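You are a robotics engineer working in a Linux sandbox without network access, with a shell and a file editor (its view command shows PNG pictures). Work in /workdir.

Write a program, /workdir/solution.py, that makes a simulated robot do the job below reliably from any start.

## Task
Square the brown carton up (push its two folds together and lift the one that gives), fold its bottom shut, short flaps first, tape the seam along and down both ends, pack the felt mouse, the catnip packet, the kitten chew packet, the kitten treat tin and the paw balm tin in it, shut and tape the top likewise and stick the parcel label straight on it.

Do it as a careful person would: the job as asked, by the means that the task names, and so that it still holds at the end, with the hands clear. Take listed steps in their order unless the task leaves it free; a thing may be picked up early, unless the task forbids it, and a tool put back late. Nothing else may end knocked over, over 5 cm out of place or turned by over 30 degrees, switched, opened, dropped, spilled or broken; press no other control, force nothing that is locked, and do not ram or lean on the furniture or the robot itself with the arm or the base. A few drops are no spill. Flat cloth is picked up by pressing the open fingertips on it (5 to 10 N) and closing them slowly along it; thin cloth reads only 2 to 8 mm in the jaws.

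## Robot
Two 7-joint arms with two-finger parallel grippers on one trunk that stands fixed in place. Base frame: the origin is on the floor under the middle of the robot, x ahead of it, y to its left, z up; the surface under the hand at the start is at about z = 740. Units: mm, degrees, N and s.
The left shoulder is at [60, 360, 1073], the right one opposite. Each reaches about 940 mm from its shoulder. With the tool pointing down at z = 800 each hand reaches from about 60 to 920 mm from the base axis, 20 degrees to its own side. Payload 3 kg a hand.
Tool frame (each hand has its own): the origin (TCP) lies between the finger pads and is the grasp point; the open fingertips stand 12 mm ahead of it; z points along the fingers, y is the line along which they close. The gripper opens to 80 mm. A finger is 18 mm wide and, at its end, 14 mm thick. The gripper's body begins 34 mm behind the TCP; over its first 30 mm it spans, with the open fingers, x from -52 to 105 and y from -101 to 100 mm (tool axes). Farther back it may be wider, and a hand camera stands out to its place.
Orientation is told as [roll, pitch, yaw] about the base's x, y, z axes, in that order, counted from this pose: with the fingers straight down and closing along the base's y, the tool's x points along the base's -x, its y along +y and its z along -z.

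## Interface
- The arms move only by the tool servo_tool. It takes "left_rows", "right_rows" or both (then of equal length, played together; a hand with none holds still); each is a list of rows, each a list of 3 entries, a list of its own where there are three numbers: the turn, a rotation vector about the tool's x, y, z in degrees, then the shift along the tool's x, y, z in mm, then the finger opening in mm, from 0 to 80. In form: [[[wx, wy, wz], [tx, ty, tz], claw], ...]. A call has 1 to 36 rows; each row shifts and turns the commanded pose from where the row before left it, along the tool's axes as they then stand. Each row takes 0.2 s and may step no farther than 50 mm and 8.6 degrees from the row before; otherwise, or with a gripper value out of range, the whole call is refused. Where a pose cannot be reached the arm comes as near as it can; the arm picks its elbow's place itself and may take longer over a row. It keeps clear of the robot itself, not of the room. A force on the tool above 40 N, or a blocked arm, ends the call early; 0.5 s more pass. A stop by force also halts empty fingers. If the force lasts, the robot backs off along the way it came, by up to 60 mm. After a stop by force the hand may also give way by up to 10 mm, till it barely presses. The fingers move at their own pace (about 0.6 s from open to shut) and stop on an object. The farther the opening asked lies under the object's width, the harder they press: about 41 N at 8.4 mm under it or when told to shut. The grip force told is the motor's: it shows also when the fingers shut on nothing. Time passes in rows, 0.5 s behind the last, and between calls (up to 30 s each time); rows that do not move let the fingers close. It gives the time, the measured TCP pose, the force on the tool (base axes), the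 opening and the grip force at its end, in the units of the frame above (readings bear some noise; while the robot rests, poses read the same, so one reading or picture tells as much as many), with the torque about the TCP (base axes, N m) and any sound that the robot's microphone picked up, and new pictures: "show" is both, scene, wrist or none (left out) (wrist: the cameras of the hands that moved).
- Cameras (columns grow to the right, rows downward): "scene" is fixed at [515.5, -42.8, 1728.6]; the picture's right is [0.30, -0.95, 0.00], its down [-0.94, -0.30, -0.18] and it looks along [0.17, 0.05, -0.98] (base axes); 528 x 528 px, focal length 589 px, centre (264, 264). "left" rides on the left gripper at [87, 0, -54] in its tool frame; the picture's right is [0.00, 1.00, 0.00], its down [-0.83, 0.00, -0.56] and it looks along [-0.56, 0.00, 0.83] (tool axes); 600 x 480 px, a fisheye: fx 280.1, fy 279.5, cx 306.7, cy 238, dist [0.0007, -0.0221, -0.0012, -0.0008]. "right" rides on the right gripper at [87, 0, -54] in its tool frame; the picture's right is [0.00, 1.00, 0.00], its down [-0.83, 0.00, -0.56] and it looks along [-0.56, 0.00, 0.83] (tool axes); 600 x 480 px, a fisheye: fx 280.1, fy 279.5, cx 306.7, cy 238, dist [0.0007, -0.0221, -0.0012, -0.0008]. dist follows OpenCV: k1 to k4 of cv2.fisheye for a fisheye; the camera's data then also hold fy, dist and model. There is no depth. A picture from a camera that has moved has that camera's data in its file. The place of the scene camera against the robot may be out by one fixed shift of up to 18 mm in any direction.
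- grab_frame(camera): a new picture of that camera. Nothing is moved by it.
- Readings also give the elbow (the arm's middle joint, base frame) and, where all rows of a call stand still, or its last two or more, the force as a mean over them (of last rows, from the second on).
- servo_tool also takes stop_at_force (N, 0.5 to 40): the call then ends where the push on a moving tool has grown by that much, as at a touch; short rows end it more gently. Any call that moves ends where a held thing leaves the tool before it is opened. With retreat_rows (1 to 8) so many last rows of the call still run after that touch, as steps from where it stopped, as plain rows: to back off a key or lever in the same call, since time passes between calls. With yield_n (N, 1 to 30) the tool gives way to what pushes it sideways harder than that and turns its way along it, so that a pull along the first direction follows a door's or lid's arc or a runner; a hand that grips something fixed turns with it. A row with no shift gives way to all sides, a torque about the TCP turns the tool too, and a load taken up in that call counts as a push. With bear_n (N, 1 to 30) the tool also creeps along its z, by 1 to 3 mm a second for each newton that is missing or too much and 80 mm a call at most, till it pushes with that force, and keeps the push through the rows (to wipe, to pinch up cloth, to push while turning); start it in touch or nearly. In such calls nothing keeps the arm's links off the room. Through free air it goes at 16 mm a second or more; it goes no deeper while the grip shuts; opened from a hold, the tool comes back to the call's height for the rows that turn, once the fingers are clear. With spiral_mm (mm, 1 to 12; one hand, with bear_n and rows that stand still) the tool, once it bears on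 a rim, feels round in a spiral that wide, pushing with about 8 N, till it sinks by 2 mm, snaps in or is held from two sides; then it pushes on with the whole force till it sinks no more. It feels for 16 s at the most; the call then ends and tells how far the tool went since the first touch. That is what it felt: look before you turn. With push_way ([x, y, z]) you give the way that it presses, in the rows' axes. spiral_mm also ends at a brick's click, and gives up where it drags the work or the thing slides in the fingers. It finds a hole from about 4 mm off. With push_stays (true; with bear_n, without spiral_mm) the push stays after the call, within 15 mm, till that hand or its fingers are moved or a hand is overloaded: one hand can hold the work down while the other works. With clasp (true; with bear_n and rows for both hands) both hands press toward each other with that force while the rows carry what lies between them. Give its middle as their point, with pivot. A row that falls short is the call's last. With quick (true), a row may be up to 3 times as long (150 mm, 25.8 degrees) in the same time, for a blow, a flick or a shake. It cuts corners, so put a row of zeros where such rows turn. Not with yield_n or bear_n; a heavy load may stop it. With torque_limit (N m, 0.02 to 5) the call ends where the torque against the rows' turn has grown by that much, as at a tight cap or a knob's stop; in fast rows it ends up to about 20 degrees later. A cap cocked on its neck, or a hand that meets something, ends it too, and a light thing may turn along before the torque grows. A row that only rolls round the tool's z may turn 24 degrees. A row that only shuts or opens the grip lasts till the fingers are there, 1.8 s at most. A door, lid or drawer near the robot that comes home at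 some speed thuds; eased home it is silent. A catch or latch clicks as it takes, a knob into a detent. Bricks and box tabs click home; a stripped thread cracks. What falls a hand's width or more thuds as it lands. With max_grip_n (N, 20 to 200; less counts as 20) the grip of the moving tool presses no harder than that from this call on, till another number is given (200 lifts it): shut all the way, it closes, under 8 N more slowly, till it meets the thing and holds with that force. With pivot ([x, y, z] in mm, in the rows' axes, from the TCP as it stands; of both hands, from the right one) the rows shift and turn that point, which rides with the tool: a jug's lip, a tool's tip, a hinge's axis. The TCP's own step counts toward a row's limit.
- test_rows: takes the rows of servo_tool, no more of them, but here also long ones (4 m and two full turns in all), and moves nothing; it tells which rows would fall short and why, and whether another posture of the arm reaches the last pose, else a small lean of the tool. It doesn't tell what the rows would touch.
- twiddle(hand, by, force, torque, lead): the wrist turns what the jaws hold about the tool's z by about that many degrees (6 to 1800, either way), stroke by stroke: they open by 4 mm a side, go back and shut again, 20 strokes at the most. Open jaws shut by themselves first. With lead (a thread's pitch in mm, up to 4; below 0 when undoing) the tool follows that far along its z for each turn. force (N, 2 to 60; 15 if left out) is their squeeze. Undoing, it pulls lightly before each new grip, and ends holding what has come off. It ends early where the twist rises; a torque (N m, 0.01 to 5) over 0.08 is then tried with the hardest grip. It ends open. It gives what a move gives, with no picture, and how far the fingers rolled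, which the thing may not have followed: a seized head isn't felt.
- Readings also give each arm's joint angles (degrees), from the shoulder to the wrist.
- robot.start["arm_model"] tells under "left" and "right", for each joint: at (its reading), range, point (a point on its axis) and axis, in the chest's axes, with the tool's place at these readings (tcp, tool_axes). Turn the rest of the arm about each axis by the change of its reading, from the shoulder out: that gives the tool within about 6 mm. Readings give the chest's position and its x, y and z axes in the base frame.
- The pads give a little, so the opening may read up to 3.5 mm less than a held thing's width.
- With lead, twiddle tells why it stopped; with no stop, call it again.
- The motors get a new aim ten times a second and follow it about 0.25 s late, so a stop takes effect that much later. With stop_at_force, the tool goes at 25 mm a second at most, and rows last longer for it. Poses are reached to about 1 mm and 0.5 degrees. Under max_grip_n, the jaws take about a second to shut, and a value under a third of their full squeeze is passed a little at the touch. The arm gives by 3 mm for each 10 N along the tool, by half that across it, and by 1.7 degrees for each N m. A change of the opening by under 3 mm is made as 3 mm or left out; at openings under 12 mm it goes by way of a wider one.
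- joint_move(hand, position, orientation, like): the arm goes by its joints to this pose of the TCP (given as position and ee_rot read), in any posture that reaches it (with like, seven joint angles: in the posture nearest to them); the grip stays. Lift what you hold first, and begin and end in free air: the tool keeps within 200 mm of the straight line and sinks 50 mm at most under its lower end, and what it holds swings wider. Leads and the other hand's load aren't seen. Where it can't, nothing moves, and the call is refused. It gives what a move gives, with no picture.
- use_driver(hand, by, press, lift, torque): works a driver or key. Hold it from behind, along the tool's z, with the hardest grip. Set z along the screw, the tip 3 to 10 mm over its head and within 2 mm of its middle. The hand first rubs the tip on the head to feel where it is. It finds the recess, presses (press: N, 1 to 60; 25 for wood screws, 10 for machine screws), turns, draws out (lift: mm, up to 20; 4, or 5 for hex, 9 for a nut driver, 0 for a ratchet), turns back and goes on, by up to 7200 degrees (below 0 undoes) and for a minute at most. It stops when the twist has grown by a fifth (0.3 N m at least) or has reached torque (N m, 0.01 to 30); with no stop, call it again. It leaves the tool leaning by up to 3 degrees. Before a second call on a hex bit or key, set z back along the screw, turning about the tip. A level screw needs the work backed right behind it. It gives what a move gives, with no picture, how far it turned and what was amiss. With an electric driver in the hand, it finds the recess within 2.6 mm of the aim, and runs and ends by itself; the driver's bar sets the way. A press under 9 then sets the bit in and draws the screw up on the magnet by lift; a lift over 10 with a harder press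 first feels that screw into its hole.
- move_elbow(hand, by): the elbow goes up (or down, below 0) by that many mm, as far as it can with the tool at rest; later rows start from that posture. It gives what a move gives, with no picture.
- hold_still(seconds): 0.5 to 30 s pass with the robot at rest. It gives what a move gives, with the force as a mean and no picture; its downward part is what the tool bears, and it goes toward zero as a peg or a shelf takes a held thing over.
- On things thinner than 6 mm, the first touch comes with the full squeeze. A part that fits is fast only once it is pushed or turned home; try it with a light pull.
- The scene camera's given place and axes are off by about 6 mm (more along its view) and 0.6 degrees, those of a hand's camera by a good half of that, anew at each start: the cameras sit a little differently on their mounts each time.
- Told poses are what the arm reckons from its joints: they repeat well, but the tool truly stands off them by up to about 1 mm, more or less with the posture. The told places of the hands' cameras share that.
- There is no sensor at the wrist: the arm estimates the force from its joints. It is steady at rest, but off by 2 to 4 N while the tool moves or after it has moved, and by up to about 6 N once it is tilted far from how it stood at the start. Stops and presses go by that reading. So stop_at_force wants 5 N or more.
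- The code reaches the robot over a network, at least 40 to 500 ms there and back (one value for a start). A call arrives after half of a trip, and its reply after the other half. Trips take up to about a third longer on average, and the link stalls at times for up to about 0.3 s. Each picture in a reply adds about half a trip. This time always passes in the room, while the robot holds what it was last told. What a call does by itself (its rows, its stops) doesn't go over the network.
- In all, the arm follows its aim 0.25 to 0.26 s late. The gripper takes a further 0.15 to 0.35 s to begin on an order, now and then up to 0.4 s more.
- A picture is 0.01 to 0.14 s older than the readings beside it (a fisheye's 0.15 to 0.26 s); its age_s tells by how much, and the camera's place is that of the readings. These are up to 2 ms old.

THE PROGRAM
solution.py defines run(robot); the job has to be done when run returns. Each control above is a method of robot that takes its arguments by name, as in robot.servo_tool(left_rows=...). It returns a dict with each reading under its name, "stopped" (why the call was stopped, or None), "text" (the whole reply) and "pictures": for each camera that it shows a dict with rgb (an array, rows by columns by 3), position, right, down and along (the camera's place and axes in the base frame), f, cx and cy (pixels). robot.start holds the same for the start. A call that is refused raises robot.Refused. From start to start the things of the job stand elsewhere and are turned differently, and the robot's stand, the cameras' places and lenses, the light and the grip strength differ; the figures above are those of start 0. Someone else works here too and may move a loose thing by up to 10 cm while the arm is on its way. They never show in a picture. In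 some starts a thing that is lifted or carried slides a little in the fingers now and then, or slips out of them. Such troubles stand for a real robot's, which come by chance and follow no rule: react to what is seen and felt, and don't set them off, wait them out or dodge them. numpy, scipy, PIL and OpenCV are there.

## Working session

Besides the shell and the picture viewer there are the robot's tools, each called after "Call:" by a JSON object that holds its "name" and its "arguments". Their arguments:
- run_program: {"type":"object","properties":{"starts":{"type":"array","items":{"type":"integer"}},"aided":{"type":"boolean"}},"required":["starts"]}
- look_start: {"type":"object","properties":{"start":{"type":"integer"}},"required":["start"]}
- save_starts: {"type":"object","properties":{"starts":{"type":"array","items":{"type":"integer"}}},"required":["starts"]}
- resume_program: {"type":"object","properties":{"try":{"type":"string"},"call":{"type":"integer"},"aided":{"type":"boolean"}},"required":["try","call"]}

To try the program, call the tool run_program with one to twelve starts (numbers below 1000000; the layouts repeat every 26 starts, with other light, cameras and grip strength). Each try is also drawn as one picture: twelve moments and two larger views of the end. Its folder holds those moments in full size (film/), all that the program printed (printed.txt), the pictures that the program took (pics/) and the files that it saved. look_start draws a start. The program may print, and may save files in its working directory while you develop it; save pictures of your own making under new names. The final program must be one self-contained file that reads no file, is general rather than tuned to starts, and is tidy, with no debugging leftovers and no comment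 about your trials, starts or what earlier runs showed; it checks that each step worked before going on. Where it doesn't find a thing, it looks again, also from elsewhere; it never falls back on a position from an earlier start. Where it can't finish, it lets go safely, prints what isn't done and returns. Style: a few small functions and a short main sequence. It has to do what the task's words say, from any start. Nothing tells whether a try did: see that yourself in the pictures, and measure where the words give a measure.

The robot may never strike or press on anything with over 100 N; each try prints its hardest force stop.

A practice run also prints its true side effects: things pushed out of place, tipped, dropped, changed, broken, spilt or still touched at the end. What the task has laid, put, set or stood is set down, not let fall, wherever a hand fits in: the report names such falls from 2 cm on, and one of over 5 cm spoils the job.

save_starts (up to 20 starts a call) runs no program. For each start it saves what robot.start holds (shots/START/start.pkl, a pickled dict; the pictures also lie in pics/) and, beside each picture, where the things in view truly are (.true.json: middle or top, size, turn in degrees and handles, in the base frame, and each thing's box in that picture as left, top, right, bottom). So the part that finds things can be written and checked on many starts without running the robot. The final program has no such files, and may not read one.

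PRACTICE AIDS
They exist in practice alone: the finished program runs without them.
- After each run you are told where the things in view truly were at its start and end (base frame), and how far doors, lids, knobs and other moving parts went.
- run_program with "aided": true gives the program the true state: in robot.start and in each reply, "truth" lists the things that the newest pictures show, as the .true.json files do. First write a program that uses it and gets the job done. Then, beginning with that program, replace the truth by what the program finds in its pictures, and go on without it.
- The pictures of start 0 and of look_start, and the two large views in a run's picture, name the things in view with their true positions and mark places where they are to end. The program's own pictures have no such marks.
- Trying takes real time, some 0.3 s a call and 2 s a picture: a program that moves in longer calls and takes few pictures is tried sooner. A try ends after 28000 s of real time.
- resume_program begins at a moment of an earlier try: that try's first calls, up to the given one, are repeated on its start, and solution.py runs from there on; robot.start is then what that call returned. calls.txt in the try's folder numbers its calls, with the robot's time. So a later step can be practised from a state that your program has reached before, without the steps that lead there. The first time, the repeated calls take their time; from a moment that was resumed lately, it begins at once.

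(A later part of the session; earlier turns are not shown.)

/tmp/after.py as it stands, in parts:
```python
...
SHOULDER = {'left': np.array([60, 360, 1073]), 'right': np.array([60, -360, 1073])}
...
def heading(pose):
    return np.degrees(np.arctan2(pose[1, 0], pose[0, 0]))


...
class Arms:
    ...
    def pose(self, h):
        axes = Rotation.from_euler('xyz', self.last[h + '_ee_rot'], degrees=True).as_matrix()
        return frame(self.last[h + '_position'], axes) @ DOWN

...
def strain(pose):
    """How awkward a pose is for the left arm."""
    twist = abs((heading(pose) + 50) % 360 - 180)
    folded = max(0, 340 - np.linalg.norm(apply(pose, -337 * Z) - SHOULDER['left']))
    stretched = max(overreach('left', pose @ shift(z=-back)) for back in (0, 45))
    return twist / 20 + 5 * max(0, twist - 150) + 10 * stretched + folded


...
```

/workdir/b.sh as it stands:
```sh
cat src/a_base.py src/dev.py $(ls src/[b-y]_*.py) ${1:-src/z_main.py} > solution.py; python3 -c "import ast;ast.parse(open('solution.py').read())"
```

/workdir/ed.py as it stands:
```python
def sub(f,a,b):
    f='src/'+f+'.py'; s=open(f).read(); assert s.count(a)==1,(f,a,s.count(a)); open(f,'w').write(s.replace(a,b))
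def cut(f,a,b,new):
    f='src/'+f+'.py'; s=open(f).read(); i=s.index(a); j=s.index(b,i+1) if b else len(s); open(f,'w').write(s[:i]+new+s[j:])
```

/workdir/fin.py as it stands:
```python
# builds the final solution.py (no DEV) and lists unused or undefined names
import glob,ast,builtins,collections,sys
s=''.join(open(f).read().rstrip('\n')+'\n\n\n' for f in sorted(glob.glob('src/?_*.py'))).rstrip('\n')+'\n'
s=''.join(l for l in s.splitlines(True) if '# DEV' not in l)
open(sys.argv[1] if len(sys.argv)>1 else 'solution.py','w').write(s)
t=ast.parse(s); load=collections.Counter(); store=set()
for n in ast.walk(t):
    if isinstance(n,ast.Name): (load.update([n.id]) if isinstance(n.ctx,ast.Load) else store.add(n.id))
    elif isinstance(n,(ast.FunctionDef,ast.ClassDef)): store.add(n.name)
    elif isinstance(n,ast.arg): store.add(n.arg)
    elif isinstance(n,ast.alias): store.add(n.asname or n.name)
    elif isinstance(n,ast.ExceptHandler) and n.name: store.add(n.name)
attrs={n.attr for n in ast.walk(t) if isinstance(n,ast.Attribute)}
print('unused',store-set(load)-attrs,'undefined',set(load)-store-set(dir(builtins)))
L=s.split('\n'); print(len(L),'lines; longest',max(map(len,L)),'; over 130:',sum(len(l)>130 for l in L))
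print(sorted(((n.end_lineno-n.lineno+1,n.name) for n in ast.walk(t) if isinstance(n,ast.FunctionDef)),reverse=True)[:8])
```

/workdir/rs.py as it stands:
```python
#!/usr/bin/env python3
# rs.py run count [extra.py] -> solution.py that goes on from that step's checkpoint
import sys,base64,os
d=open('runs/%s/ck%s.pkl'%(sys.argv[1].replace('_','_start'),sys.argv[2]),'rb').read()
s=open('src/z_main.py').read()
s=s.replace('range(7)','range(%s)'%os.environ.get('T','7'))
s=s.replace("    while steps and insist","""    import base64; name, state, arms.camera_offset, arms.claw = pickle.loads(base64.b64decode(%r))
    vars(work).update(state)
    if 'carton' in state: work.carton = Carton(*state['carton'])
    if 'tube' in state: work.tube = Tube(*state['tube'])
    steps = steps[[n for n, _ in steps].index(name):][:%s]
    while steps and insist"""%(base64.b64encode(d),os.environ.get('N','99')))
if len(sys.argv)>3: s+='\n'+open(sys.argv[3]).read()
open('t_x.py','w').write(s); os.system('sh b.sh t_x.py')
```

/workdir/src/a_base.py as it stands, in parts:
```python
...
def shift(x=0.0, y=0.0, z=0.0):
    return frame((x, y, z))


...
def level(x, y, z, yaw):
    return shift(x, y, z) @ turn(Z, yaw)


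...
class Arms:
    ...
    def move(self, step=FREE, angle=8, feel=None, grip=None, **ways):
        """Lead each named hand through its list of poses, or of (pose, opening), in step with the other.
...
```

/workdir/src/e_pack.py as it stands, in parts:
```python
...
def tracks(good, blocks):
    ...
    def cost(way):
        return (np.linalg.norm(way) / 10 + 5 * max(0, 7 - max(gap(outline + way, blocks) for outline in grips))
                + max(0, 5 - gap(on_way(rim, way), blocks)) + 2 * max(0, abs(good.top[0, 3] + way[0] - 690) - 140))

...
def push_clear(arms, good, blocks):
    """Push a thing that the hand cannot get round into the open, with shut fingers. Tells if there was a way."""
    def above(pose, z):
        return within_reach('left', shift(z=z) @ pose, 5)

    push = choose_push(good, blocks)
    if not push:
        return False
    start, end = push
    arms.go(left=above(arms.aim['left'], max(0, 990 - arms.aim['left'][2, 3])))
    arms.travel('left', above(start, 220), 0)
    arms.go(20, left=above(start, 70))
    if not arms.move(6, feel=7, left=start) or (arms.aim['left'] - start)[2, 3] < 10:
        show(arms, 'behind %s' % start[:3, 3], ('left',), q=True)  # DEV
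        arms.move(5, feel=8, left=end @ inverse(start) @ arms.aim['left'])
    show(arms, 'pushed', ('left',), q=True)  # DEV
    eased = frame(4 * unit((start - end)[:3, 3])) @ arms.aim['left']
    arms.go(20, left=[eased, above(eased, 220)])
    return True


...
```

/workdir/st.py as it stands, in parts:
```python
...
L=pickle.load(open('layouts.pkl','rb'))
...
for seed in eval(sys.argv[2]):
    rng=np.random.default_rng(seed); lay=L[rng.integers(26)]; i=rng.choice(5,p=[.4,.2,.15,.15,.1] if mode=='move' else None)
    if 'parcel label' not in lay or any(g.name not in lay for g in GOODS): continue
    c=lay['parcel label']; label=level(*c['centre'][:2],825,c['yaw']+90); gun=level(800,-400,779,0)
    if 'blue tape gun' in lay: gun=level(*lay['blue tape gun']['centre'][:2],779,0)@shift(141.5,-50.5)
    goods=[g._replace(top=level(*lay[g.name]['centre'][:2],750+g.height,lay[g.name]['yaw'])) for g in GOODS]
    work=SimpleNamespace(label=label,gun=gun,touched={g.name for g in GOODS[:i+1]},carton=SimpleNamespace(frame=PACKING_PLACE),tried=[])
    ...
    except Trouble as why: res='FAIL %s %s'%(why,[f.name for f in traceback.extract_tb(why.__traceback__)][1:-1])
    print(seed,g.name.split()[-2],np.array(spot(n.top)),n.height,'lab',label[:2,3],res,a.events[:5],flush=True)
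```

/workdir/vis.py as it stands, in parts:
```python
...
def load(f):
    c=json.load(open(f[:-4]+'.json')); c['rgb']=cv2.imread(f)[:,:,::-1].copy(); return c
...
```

```bash
cd /workdir && pkill -f st.py; python3 - <<'E'
s=open('/workdir/st.py').read()
s=s.replace("lay=L[rng.integers(26)];","kk=rng.integers(26); lay=L[kk];")
s=s.replace("    if 'blue tape gun' in lay: gun=level(*lay['blue tape gun']['centre'][:2],779,0)@shift(141.5,-50.5)\n","    gun=pickle.load(open('guns.pkl','rb'))[kk][0]\n")
s=s.replace("'lab',label[:2,3]","'lay',kk,label[:2,3]")
open('/workdir/st.py','w').write(s)
E
(OMP_NUM_THREADS=1 timeout 500 python3 st.py drop "list(range(1200,1300))" > /tmp/s1.txt 2>&1 &); OMP_NUM_THREADS=1 timeout 500 python3 st.py drop "[1014,1020,1027,1091,1098,1132,1150,1169,1170]+list(range(1300,1380))" > /tmp/s2.txt 2>&1; sleep 5; wc -l /tmp/s1.txt /tmp/s2.txt; head -9 /tmp/s2.txt | cut -c1-200;  cat /tmp/s1.txt /tmp/s2.txt | grep "FAIL\|HIT\|Error" | cut -c1-260
```

```text
   79 /tmp/s1.txt
   89 /tmp/s2.txt
  168 total
1014 chew [661.  28.  -1.] 34 lay 15 [583. 247.] ok ['drag']
1020 chew [643.  -3. 167.] 34 lay 22 [633. 247.] ok ['drag']
1027 felt [713. -35.  15.] 25 lay 16 [633. 247.] ok ['drag']
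1091 felt [545. 186. -79.] 25 lay 15 [583. 247.] FAIL a pose was out of reach ['pick', 'get_at', 'home_in', '<lambda>', 'hover_at', 'travel', 'go'] ['short 11 over 0 q[ 66.   7. -32. 125. -28.  60. 11
1098 chew [616.  24. -29.] 34 lay 13 [589. 252.] ok ['drag']
1132 felt [589.  58. 150.] 25 lay 21 [589. 299.] ok ['drag']
1150 chew [632.  35. 169.] 34 lay 23 [583. 297.] ok ['drag']
1169 felt [609.  37. -52.] 25 lay 23 [583. 297.] ok ['drag']
1170 felt [604.  30. -15.] 25 lay 15 [583. 247.] ok ['drag']
1240 felt [651.   5. 165.] 25 lay 7 [583. 347.] FAIL the hand met something on its way to the felt mouse [] ['drag', 'push [129. -34.]', 'push [24. -6.]', 'touch']
1243 felt [658. -25. 163.] 25 lay 6 [583. 297.] FAIL the hand met something on its way to the felt mouse [] ['drag', 'push [-12. -14.]', 'nopush', 'touch']
1091 felt [545. 186. -79.] 25 lay 15 [583. 247.] FAIL a pose was out of reach ['pick', 'get_at', 'home_in', '<lambda>', 'hover_at', 'travel', 'go'] ['short 11 over 0 q[ 66.   7. -32. 125. -28.  60. 119.]']
1337 balm [573. 211.  70.] 42 lay 14 [583. 297.] FAIL a pose was out of reach ['pick', 'get_at', 'home_in', '<lambda>', 'hover_at', 'travel', 'go'] ['short 11 over 0 q[ 33.  -2.  -7. 137. -33.  42. 119.]']
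```

```bash
cd /workdir && pkill -f st.py; cat > e1.py <<'E'
from ed import *
sub('e_pack','''    twist = abs((heading(pose) + 50) % 360 - 180)
''','''    bearing = np.angle((pose[:3, 3] - SHOULDER['left']) @ (1, 1j, 0), deg=True)
    twist = abs((heading(pose) - bearing + 45) % 360 - 180)
''')
sub('e_pack','max(0, twist - 150)','max(0, twist - 147)')
E
python3 e1.py; python3 fin.py /tmp/after.py;  OMP_NUM_THREADS=1 timeout 500 python3 st.py drop "[1091,1337]"; sed -i "s/    vars(work).update(state)/    vars(work).update(state)/" rs.py; T=4 N=2 python3 rs.py 118_1001 188
```

```text
unused {'__init__', '_'} undefined set()
1665 lines; longest 120 ; over 130: 0
[(26, 'move'), (26, 'edge_profiles'), (23, 'shut_long_flaps'), (23, 'lay_on_end_wall'), (22, 'stick_label'), (22, 'spot_good'), (22, 'put_in'), (22, 'bend_creases')]
1091 felt [545. 186. -79.] 25 lay 15 [583. 247.] FAIL the hand met something on its way to the felt mouse [] ['push [20.  9.]', 'nopush', 'touch']
1337 balm [573. 211.  70.] 42 lay 14 [583. 297.] FAIL a pose was out of reach ['pick', 'get_at', 'home_in', '<lambda>', 'hover_at', 'travel', 'go'] ['short 11 over 0 q[ 33.  -2.  -7. 137. -33.  42. 119.]']
```

Call:
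{"name": "resume_program", "arguments": {"try": "117_start1001", "call": 210, "aided": true}}

```text
start 1001: the program ran to its end; ended at 612 s after 82 calls; force stops 0; side effects: none; picture: runs/125_start1001/film.png
truly, at the start (base frame, mm): brown carton middle [694.0, -104.0, 742.0], turned -99.0 degrees; felt mouse middle [667.0, 128.0, 762.0], turned 0.0 degrees; brown carton inside top [655.0, -97.0, 828.0], turned -99.0 degrees; catnip packet middle [842.0, 268.0, 766.0], turned -88.0 degrees; kitten chew packet middle [758.0, 270.0, 767.0], turned -93.0 degrees; kitten treat tin middle [842.0, 148.0, 771.0], turned -90.0 degrees; paw balm tin middle [762.0, 170.0, 764.0], turned -90.0 degrees; parcel label middle [589.0, 252.0, 825.0], turned -90.0 degrees; label feeder middle [615.0, 252.0, 787.0], turned -90.0 degrees; goods board middle [706.0, 210.0, 745.0], turned -90.0 degrees; brown carton back bottom flap middle [578.0, -257.0, 752.0], turned to 0.0 degrees (shut 90.0, open 0.0); brown carton front bottom flap middle [606.0, -89.0, 742.0], turned to 0.0 degrees (shut 90.0, open 0.0); brown carton back wall middle [666.0, -271.0, 752.0], turned to 178.0 degrees (shut 90.0, open 0.0); brown carton left bottom flap middle [614.0, -65.0, 749.0], turned to 0.0 degrees (shut 90.0, open 0.0); brown carton right bottom flap middle [578.0, -282.0, 745.0], turned to -0.0 degrees (shut 90.0, open 0.0); brown carton left wall middle [698.0, -79.0, 749.0], turned to 2.0 degrees (shut 90.0, open 0.0)
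truly, at the end (base frame, mm): brown carton middle [564.0, -201.0, 787.0], turned 161.0 degrees; felt mouse middle [667.0, -156.0, 760.0], turned -109.0 degrees; brown carton inside top [592.0, -119.0, 748.0], turned 161.0 degrees; catnip packet middle [503.0, -120.0, 763.0], turned -109.0 degrees; kitten chew packet middle [758.0, 270.0, 767.0], turned -93.0 degrees; kitten treat tin middle [842.0, 148.0, 771.0], turned -90.0 degrees; parcel label middle [589.0, 252.0, 825.0], turned -90.0 degrees; brown carton front top flap middle [564.0, -201.0, 876.0], turned to 0.5 degrees (shut 90.0, open 0.0); brown carton left top flap middle [695.0, -154.0, 872.0], turned to 0.0 degrees (shut 90.0, open 0.0); label feeder middle [615.0, 252.0, 787.0], turned -90.0 degrees; blue tape gun middle [759.0, -502.0, 779.0], turned 19.0 degrees; brown carton right top flap middle [482.0, -81.0, 872.0], turned to -1.5 degrees (shut 90.0, open 0.0); brown carton left wall middle [695.0, -154.0, 787.0], turned to 87.7 degrees (shut 90.0, open 0.0); tape gun board middle [760.0, -500.0, 745.0], turned -74.0 degrees; goods board middle [706.0, 210.0, 745.0], turned -90.0 degrees; brown carton front bottom flap middle [578.0, -160.0, 742.0], turned to 90.1 degrees (shut 90.0, open 0.0)
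truly, parts that move: brown carton back bottom flap turns from 90 (shut) to 0 (open) degrees: 0 at the start, 0 to 90.1 on the way, 90.1 at the end; brown carton front bottom flap turns from 90 (shut) to 0 (open) degrees: 0 at the start, 0 to 90.1 on the way, 90.1 at the end; brown carton back wall turns from 90 (shut) to 0 (open) degrees: 178 at the start, 92.3 to 178 on the way, 92.3 at the end; brown carton left bottom flap turns from 90 (shut) to 0 (open) degrees: 0 at the start, 0 to 89.9 on the way, 89.8 at the end; brown carton right bottom flap turns from 90 (shut) to 0 (open) degrees: -0 at the start, -0 to 89.9 on the way, 89.8 at the end; brown carton left wall turns from 90 (shut) to 0 (open) degrees: 2 at the start, 2 to 87.7 on the way, 87.7 at the end; brown carton front top flap turns from 90 (shut) to 0 (open) degrees: 0.5 at the start, 0.5 to 0.5 on the way, 0.5 at the end; brown carton left top flap turns from 90 (shut) to 0 (open) degrees: 0 at the start, 0 to 0 on the way, 0 at the end
The parcel is done.
```

```bash
cd /workdir && cut -c1-190 runs/125_start1001/log.txt | head -24; T=4 N=2 python3 rs.py 118_1006 225
```

```text
STEP #0 t=449 pack the felt mouse
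SEE 1 #3 t=455 felt mouse [648.  159.5   3.8] q0.17 err [20.   0.5] 
   choice [180 -30   0 -30] -10 [648.  159.5 775. ] 25
SEE 2 #7 t=463 felt mouse [647. 159.   0.] q0.00 err [19.  0.] 
   choice [180 -20   0 -30] -10 [647. 159. 775.] 25
   push 22.741092454655227 (array([587.9, 166.6, 771. ]), array([658.3, 151.6, 771. ]), np.float64(78.0), array([ 0.1,  0.4, -0.9]))
behind [587.9 166.6 771. ] #14 t=479 l[587.5 166.9 770.8] F[ 2.5 -0.8  3.4] w0 q[ 14  36  11 116 -46  44 -41]
pushed #15 t=481 l[608.9 162.1 770.7] F[ 1.8 -0.7  2. ] w0 q[ 14  38  11 111 -45  46 -43]
SEE 3 #18 t=488 felt mouse [669.4 148.6 -14. ] q0.15 err [21.4 -3.4] tilt 20
   choice [180 -20   0 -20] 5 [669.4 148.6 775. ] 25
SEE 4 #22 t=495 felt mouse [667.7 147.5 -11.3] q0.00 err [19.7 -4.5] tilt 20
   choice [180 -20   0 -20] 5 [667.7 147.5 775. ] 25
   grip 18.2 14.5
SEE 5 #32 t=512 carton [ 580.2 -114.5  -19.    -2.2   -1.8   -0.9   -1.5  -29.6] q0.19 err [-0.8  0.7  1.   0.5] bt-29 fb90 ft0 lt0 rt0 
rest 774.0 #35 t=523 l[ 578.5 -139.6  775.3] F[ 0.1 -1.2  6.3] w18 q[ 26  56  23  81 -26  48 -52]
swept #40 t=533 l[ 579.2 -138.8  776.6] F[0.9 0.6 1.7] w80 q[ 26  56  22  81 -25  48 -53]
SEE 6 #45 t=539 carton [ 588.6 -117.1  -18.2   -2.3   -2.9   -1.    -0.9  -30. ] q0.20 err [-0.4  0.8  0.8 -0. ] bt-29 fb90 ft0 lt0 rt-1 
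   packed felt[ 87. -12. -72.] y-109 t175
   in box felt mouse 1492
STEP #46 t=539 pack the catnip packet
SEE 7 #49 t=545 catnip packet [841.1 269.1 -87.4] q0.16 err [-0.9  1.1] (0, 841, 269, -87, 0.29, 0.7) (0, 757, 271, -92, 0.26, 0.5) 
   choice [180   0   0   0] 11 [841.1 269.1 782. ] 32
SEE 8 #53 t=553 catnip packet [841.8 268.4 -87.7] q0.30 err [-0.2  0.4] (0, 842, 268, -88, 0.3, 0.7) (0, 842, 269, -87, 0.29, 0.7) 
   choice [180   0   0   0] 11 [841.8 268.4 782. ] 32
```

Call:
{"name": "resume_program", "arguments": {"try": "117_start1006", "call": 241, "aided": true}}

```text
start 1006: the program ran to its end; ended at 665 s after 77 calls; force stops 0; side effects: none; picture: runs/126_start1006/film.png
truly, at the start (base frame, mm): brown carton middle [647.0, -37.0, 742.0], turned -98.0 degrees; felt mouse middle [661.0, 173.0, 762.0], turned 0.0 degrees; brown carton inside top [608.0, -32.0, 828.0], turned -98.0 degrees; catnip packet middle [836.0, 313.0, 766.0], turned -88.0 degrees; kitten chew packet middle [752.0, 315.0, 767.0], turned -93.0 degrees; kitten treat tin middle [836.0, 193.0, 771.0], turned -90.0 degrees; paw balm tin middle [756.0, 215.0, 764.0], turned -90.0 degrees; parcel label middle [583.0, 297.0, 825.0], turned -90.0 degrees; tea towel middle [450.0, 702.0, 882.0], its own corners [[283.0, 815.0, 880.0], [285.0, 811.0, 882.0], [292.0, 812.0, 883.0], [296.0, 812.0, 886.0]], 27% lying open; ironing board middle [350.0, 700.0, 439.0], turned 0.0 degrees; brown carton back wall middle [623.0, -205.0, 752.0], turned to 178.0 degrees (shut 90.0, open 0.0); brown carton back bottom flap middle [535.0, -193.0, 752.0], turned to 0.0 degrees (shut 90.0, open 0.0); brown carton right bottom flap middle [535.0, -218.0, 745.0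], turned to -0.0 degrees (shut 90.0, open 0.0); brown carton back top flap middle [711.0, -218.0, 752.0], turned to 0.0 degrees (shut 90.0, open 0.0); brown carton left wall middle [650.0, -12.0, 749.0], turned to 2.0 degrees (shut 90.0, open 0.0); brown carton front bottom flap middle [559.0, -25.0, 742.0], turned to 0.0 degrees (shut 90.0, open 0.0)
truly, at the end (base frame, mm): brown carton middle [569.0, -191.0, 787.0], turned 162.0 degrees; felt mouse middle [673.0, -114.0, 760.0], turned -83.0 degrees; brown carton inside top [595.0, -109.0, 748.0], turned 162.0 degrees; catnip packet middle [504.0, -115.0, 763.0], turned -103.0 degrees; kitten chew packet middle [581.0, -149.0, 762.0], turned -110.0 degrees; kitten treat tin middle [836.0, 193.0, 771.0], turned -90.0 degrees; paw balm tin middle [756.0, 215.0, 764.0], turned -91.0 degrees; parcel label middle [583.0, 297.0, 825.0], turned -90.0 degrees; brown carton front top flap middle [568.0, -191.0, 876.0], turned to -0.6 degrees (shut 90.0, open 0.0); label feeder middle [609.0, 297.0, 787.0], turned -90.0 degrees; brown carton left top flap middle [699.0, -142.0, 872.0], turned to -0.0 degrees (shut 90.0, open 0.0); blue tape gun middle [765.0, -448.0, 779.0], turned 1.0 degrees; goods board middle [700.0, 255.0, 745.0], turned -90.0 degrees; brown carton right top flap middle [485.0, -73.0, 872.0], turned to -1.3 degrees (shut 90.0, open 0.0); tape gun board middle [771.0, -449.0, 745.0], turned -92.0 degrees; brown carton left wall middle [699.0, -142.0, 787.0], turned to 87.7 degrees (shut 90.0, open 0.0)
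truly, parts that move: brown carton back wall turns from 90 (shut) to 0 (open) degrees: 178 at the start, 92.3 to 178 on the way, 92.3 at the end; brown carton back bottom flap turns from 90 (shut) to 0 (open) degrees: 0 at the start, 0 to 90.1 on the way, 90.1 at the end; brown carton right bottom flap turns from 90 (shut) to 0 (open) degrees: -0 at the start, -0 to 89.9 on the way, 89.8 at the end; brown carton back top flap turns from 90 (shut) to 0 (open) degrees: 0 at the start, -29.3 to 0 on the way, -29.2 at the end; brown carton left wall turns from 90 (shut) to 0 (open) degrees: 2 at the start, 2 to 87.7 on the way, 87.7 at the end; brown carton front bottom flap turns from 90 (shut) to 0 (open) degrees: 0 at the start, 0 to 90.1 on the way, 90.1 at the end; brown carton front top flap turns from 90 (shut) to 0 (open) degrees: -0.6 at the start, -0.6 to -0.6 on the way, -0.6 at the end; brown carton left top flap turns from 90 (shut) to 0 (open) degrees: -0 at the start, -0 to -0 on the way, -0 at the end
The parcel is done.
```

```bash
cd /workdir && cut -c1-190 runs/126_start1006/log.txt | head -40
```

```text
STEP #0 t=508 pack the catnip packet
SEE 1 #3 t=513 catnip packet [808.9 297.  -88.9] q0.17 err [-1.1 -1. ] (0, 809, 297, -89, 0.25, 0.7) (0, 751, 315, 86, 0.25, 0.4) 
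   choice [180  30   5  28] -2 [808.9 297.  782. ] 32
SEE 2 #7 t=520 catnip packet [808.7 298.3 -87.7] q0.27 err [-1.3  0.3] (0, 809, 298, -87, 0.27, 0.8) (0, 809, 298, -88, 0.27, 0.7) 
   choice [180  30   5  28] -2 [808.7 298.3 782. ] 32
   push 6.482069334428955 (array([820. , 364.7, 772. ]), array([811.9, 317.4, 772. ]), np.float64(170.32192355287913), array([ 0.,  0., -1.]))
behind [820.  364.7 772. ] #14 t=536 l[819.8 364.6 772.8] F[-1.2  0.6  3. ] w0 q[-2 62  2 66 -2 52 -9]
pushed #15 t=539 l[811.3 317.2 772.5] F[ 0.4 -0.3  2. ] w0 q[ 2 60  2 69 -3 51 -5]
SEE 3 #18 t=544 catnip packet [800.1 255.8  88. ] q0.16 err [-0.9 -1.2] (0, 751, 314, 87, 0.26, 0.4) (0, 751, 314, 87, 0.26, 0.4) 
   choice [ 0 10  0  0] 9 [800.1 255.8 782. ] 32
SEE 4 #22 t=552 catnip packet [800.1 257.2  87.8] q0.29 err [-0.9  0.2] (0, 800, 257, 88, 0.29, 0.7) (0, 800, 257, 88, 0.29, 0.7) 
   choice [ 0 10  0  0] 7 [800.1 257.2 782. ] 32
   grip 46.0 18.8
   low way 110
SEE 5 #31 t=571 carton [ 588.2 -113.4  -18.8   -2.1   -2.5   -0.6   -1.   -29.2] q0.17 err [0.3 0.4 0.2 0.2] bt-29 fb90 ft0 lt0 rt-1 
rest 781.9 #34 t=582 l[ 553.4 -124.   782.1] F[1.1 0.2 0.6] w46 q[ 29  68  25  54 -13  85 -62]
swept #39 t=592 l[ 577.6 -132.8  776.9] F[ 2.  -1.   1.5] w80 q[ 27  55  20  83 -23  47 -54]
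SEE 6 #44 t=598 carton [ 589.5 -111.7  -18.7   -2.3   -2.5   -0.6   -1.9  -28. ] q0.18 err [-0.1  1.1  0.3  0.3] bt-29 fb90 ft0 lt0 rt-1 
   packed felt[ 79.  18. -72.] y-83 t175 catnip[-81. -35. -70.] y-104 t0
   in box catnip packet 2820
STEP #45 t=598 pack the kitten chew packet
SEE 7 #48 t=604 kitten chew packet [751.6 314.3  86.8] q0.17 err [-0.4 -0.7] (0, 752, 314, 87, 0.26, 0.4) (0, 837, 191, -40, 0.23, 0.6) 
   choice [ 0  0 10  0] 7 [751.6 314.3 784. ] 34
SEE 8 #52 t=612 kitten chew packet [752.4 314.8  87. ] q0.31 err [ 0.4 -0.2] (0, 752, 315, 87, 0.31, 0.6) (0, 752, 315, 86, 0.3, 0.6) 
   choice [ 0  0 10  0] 7 [752.4 314.8 784. ] 34
   grip 51.5 18.9
   low way 110
SEE 9 #61 t=633 carton [ 589.6 -113.   -18.3   -1.9   -3.    -0.8   -1.8  -28.8] q0.18 err [-0.  -0.2  0.7  0.7] bt-29 fb90 ft0 lt0 rt-1 
rest 776.0 #64 t=645 l[ 583.5 -139.2  779.1] F[-0.7  2.2 -0.5] w52 q[ 23  56  24  84 -18  42 -58]
SEE 10 #70 t=652 carton [ 592.6 -106.2  -18.    -2.3   -2.9   -0.6   -2.3  -28. ] q0.19 err [ 0.1  1.2 -0.   0.1] bt-29 fb90 ft0 lt0 rt-1 
   packed felt[ 79.  17. -72.] y-83 t175 catnip[-82. -36. -69.] y-103 t0 chew[  2. -44. -70.] y-110 t4
   in box kitten chew packet 3000
The parcel is done.
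```

```bash
cd /workdir && grep -h "SEE.*felt mouse" runs/11[368]_*/log.txt | cut -c1-100 | head -12; grep -h -A1 "^behind" runs/{093,100,109,118}_*/log.txt | cut -c1-150 | grep -v "^--"; grep -h "   push" runs/{093,100,109,118}_*/log.txt | cut -c1-100; sed -n 224,226p runs/125_start1001/calls.txt | cut -c1-300
```

```text
SEE 22 #202 t=419 felt mouse [730. 123.   0.] q0.17 err [19.  0.] 
SEE 23 #206 t=424 felt mouse [729. 123.   0.] q0.00 err [18.  0.] 
SEE 21 #190 t=399 felt mouse [681. 171.   0.] q0.18 err [20. -2.] 
SEE 22 #194 t=404 felt mouse [680. 173.   0.] q0.00 err [19.  0.] 
SEE 22 #197 t=418 felt mouse [680. 172.   0.] q0.17 err [19. -1.] 
SEE 23 #201 t=423 felt mouse [678. 173.   0.] q0.00 err [17.  0.] 
SEE 24 #213 t=443 felt mouse [730.9 123.2  -5.7] q0.14 err [19.9  0.2] 
SEE 25 #217 t=448 felt mouse [730. 124.   0.] q0.00 err [19.  1.] 
SEE 22 #197 t=385 felt mouse [728. 124.   0.] q0.18 err [17.  1.] 
SEE 23 #201 t=390 felt mouse [729. 123.   0.] q0.00 err [18.  0.] 
SEE 22 #196 t=392 felt mouse [680. 172.   0.] q0.15 err [19. -1.] 
SEE 23 #200 t=397 felt mouse [679. 172.   0.] q0.00 err [18. -1.] 
behind [554. 169. 772.] #234 t=525 l[554.6 169.2 771.4] F[0.3 0.1 0.8] w0 q[ 27  30  -5 129   6  21 107]
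pushed #235 t=529 l[620.3 168.8 771.8] F[-0.6 -1.1 -0.8] w0 q[ 24  36  -5 116   6  28 105]
behind [586.  228.7 771.5] #197 t=400 l[586.6 228.9 771.3] F[ 0.4 -2.9  1. ] w0 q[ 10  32   6 122 -34  35 -46]
pushed #198 t=403 l[638.9 229.3 771.6] F[ 1.2 -1.1 -0.5] w0 q[  8  38   7 111 -32  40 -50]
behind [604.6 132.3 771.5] #213 t=431 l[605.6 132.2 771. ] F[-0.2 -2.6  1.1] w0 q[ 21  37   3 114 -34  34 -61]
pushed #214 t=433 l[629.7 127.8 771.1] F[-2.7 -1.1  1.9] w0 q[ 21  40   4 109 -32  36 -63]
behind [628.4 131.8 771.5] #228 t=460 l[629.  131.9 771.5] F[-1.4 -2.2  2.2] w0 q[ 19  39   5 109 -32  37 -61]
pushed #229 t=462 l[658.  120.3 771.4] F[-1.9 -1.2  2.1] w0 q[ 19  43   6 101 -31  40 -63]
behind [562.1 208.1 770.2] #237 t=485 l[562.1 209.1 770.3] F[ 0.2 -0.5  1.8] w0 q[ 17  33   6 122 -52  46 -35]
pushed #238 t=489 l[655.6 189.  770.2] F[-2.5 -0.7  1.3] w0 q[ 16  44   7 101 -48  53 -44]
behind [811.5 437.2 772. ] #264 t=514 l[811.1 436.7 771.2] F[-0.5 -0.9  0.3] w0 q[-12  61   9  68 -10  51 -86]
pushed #265 t=517 l[815.1 389.  770.9] F[-0.1  0.7 -0.6] w0 q[ -8  61   9  68 -10  51 -82]
behind [710.  242.1 771. ] #229 t=479 l[709.9 241.9 771. ] F[ 2.4 -0.6  2.8] w0 q[ 16  48  -2  92 -30  50 -54]
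pushed #230 t=484 l[601.5 242.3 770.3] F[ 2.3 -0.6  1.7] w0 q[ 19  35  -3 117 -35  40 -44]
behind [686.9 238.6 770.2] #327 t=655 l[686.9 239.2 769.7] F[-2.   0.1  2.1] w0 q[ 23  54  -8  81 -16  70 -36]
pushed #328 t=656 l[686.4 238.8 769.6] F[-2.4  0.4  1. ] w0 q[ 23  54  -8  81 -16  70 -35]
behind [578.4 220.4 770.2] #342 t=683 l[578.5 221.  770. ] F[-1.3 -0.8  0.5] w0 q[ 30  35  -8 119 -39  44 -40]
pushed #343 t=686 l[650.2 214.6 770.4] F[-2.4  1.6  2.4] w0 q[ 27  43  -7 104 -36  49 -47]
behind [568.  181.7 771.5] #233 t=444 l[567.8 182.  771.2] F[0.4 0.7 0.7] w0 q[ 16  32   6 122 -31  36 -42]
pushed #234 t=447 l[616.3 182.4 771.6] F[0.3 0.1 0.7] w0 q[ 14  37   6 112 -30  40 -46]
   push 8.95 [84.  0.  0.] -90.00000000000001 [ 0.  0. -1.] 8.81502428949608
   push 11.433333333333334 [108.   0.   0.] 89.99999999999999 [ 0.   0.3 -1. ] 7.715704312966864
   push 14.733333333333334 [ 82.2 -17.5   0. ] 65.99999999999999 [ 0.1  0.3 -1. ] 7.623951626585592
   push 12.901612349351248 [ 89.3 -35.1   0. ] 68.53767871856688 [ 0.1  0.3 -1. ] 7.71570431296675
   push 16.510056559244795 [ 94.1 -19.1   0. ] 78.52880859374999 [ 0.1  0.5 -0.8] 7.230726621901226
   push 4.036308887456507 [  4.3 -47.8   0. ] 95.09528900347944 [ 0.  0. -1.] 12.0
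   push 12.1 [-108.    0.    0.] 89.99999999999999 [ 0.   0.4 -0.9] 8.339370212317817
   push 92.62352905526289 [-104.6  -58.8    0. ] 119.35402679443361 [-0.3  0.5 -0.8] 0.8366075882821
   push 87.57663034977467 [71.7 -7.   0. ] 84.43495178222655 [ 0.1  0.5 -0.8] 2.3960203678113032
   push 7.833333333333333 [72.  0.  0.] 89.99999999999999 [ 0.   0.3 -1. ] 7.715704312966864
224 479.1 s servo_tool
225 481.1 s servo_tool
226 484.2 s servo_tool
```

```bash
cd /workdir && cat > e1.py <<'E'
from ed import *
sub('e_pack','arms.move(5, feel=8, left=end @','arms.move(5, feel=13, left=end @')
sub('e_pack','abs(good.top[0, 3] + way[0] - 690) - 140)','abs(good.top[0, 3] + way[0] - 715) - 115)')
E
python3 e1.py; cat t_seat.py; grep STEP runs/118_start1007/log.txt | head -6; sed -n 58,104p runs/117_start1007/calls.txt | tr '\n' ';'; echo; sed -n 58,104p runs/118_start1007/calls.txt | tr '\n' ';'
```

```text
def run(robot):
    a = Arms(robot); a.claw['right'] = 0; a.claw['left'] = 50
    def pic(tag):
        a.call('grab_frame', camera='right'); a.call('grab_frame', camera='scene'); T = SEEN['truth']
        g = T.get('blue tape gun'); M = GUN_GRIP @ inverse(a.pose('right'))
        print(tag, g and (apply(M, g['centre']), apply(M, g['handles'])), a.width('right'), loud=True)
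        report(a, tag, None)
    g = a.aim['right']; box = level(581, -116, 916.5, -21)
    pic('gripped')
    a.move(10, right=shift(z=60) @ g); pic('l60')
    a.move(right=shift(z=290) @ g); pic('l290')
    a.go(right=roller(box, 150, 90, 0)); pic('up')
    a.go(right=[roller(box, 138, -5, -25), roller(box, 133, -38, -46)]); pic('wall')
STEP #0 t=0 look round
STEP #9 t=4 square the carton up
STEP #32 t=70 stand it bottom up
STEP #53 t=108 shut and tape its bottom
STEP #152 t=292 lay it over
STEP #167 t=329 stand it upright
58 133.3 s servo_tool;59 137.7 s servo_tool;60 137.8 s grab_frame;61 139.5 s servo_tool;62 146.3 s servo_tool;63 148.5 s servo_tool;64 151.2 s joint_move;65 153.8 s servo_tool;66 153.8 s grab_frame;67 155.8 s servo_tool;68 158.3 s servo_tool;69 161.5 s servo_tool;70 163.6 s servo_tool;71 166.6 s servo_tool;72 169.7 s servo_tool;73 169.8 s grab_frame;74 174.1 s servo_tool;75 174.1 s grab_frame;76 176.1 s servo_tool;77 181.1 s servo_tool;78 182.1 s servo_tool;79 185.0 s servo_tool;80 187.9 s servo_tool;81 188.0 s grab_frame;82 188.1 s grab_frame;83 189.6 s grab_frame;84 192.5 s servo_tool;85 194.4 s servo_tool;86 196.4 s servo_tool;87 198.2 s servo_tool;88 198.2 s grab_frame;89 198.3 s grab_frame;90 200.5 s joint_move;91 201.6 s servo_tool;92 201.7 s grab_frame;93 204.2 s servo_tool;94 205.6 s servo_tool;95 205.7 s grab_frame;96 208.0 s servo_tool;97 209.3 s servo_tool;98 210.7 s servo_tool;99 211.5 s servo_tool;100 213.2 s servo_tool;101 215.4 s servo_tool;102 221.0 s servo_tool;103 221.8 s servo_tool;104 222.5 s servo_tool;
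58 121.7 s servo_tool;59 126.0 s servo_tool;60 126.1 s grab_frame;61 127.7 s servo_tool;62 134.4 s servo_tool;63 136.6 s servo_tool;64 139.3 s joint_move;65 141.9 s servo_tool;66 141.9 s grab_frame;67 143.9 s servo_tool;68 146.4 s servo_tool;69 149.6 s servo_tool;70 151.6 s servo_tool;71 154.5 s servo_tool;72 157.7 s servo_tool;73 157.8 s grab_frame;74 162.1 s servo_tool;75 162.2 s grab_frame;76 164.1 s servo_tool;77 169.1 s servo_tool;78 170.1 s servo_tool;79 172.2 s servo_tool;80 175.2 s servo_tool;81 175.3 s grab_frame;82 175.4 s grab_frame;83 176.8 s grab_frame;84 178.7 s joint_move;85 180.1 s servo_tool;86 180.2 s grab_frame;87 182.4 s servo_tool;88 183.8 s servo_tool;89 183.9 s grab_frame;90 186.1 s servo_tool;91 187.5 s servo_tool;92 188.9 s servo_tool;93 189.6 s servo_tool;94 191.4 s servo_tool;95 193.6 s servo_tool;96 199.1 s servo_tool;97 200.0 s servo_tool;98 200.8 s servo_tool;99 201.6 s servo_tool;100 202.3 s servo_tool;101 203.1 s servo_tool;102 203.9 s servo_tool;103 204.6 s servo_tool;104 205.6 s servo_tool;
```

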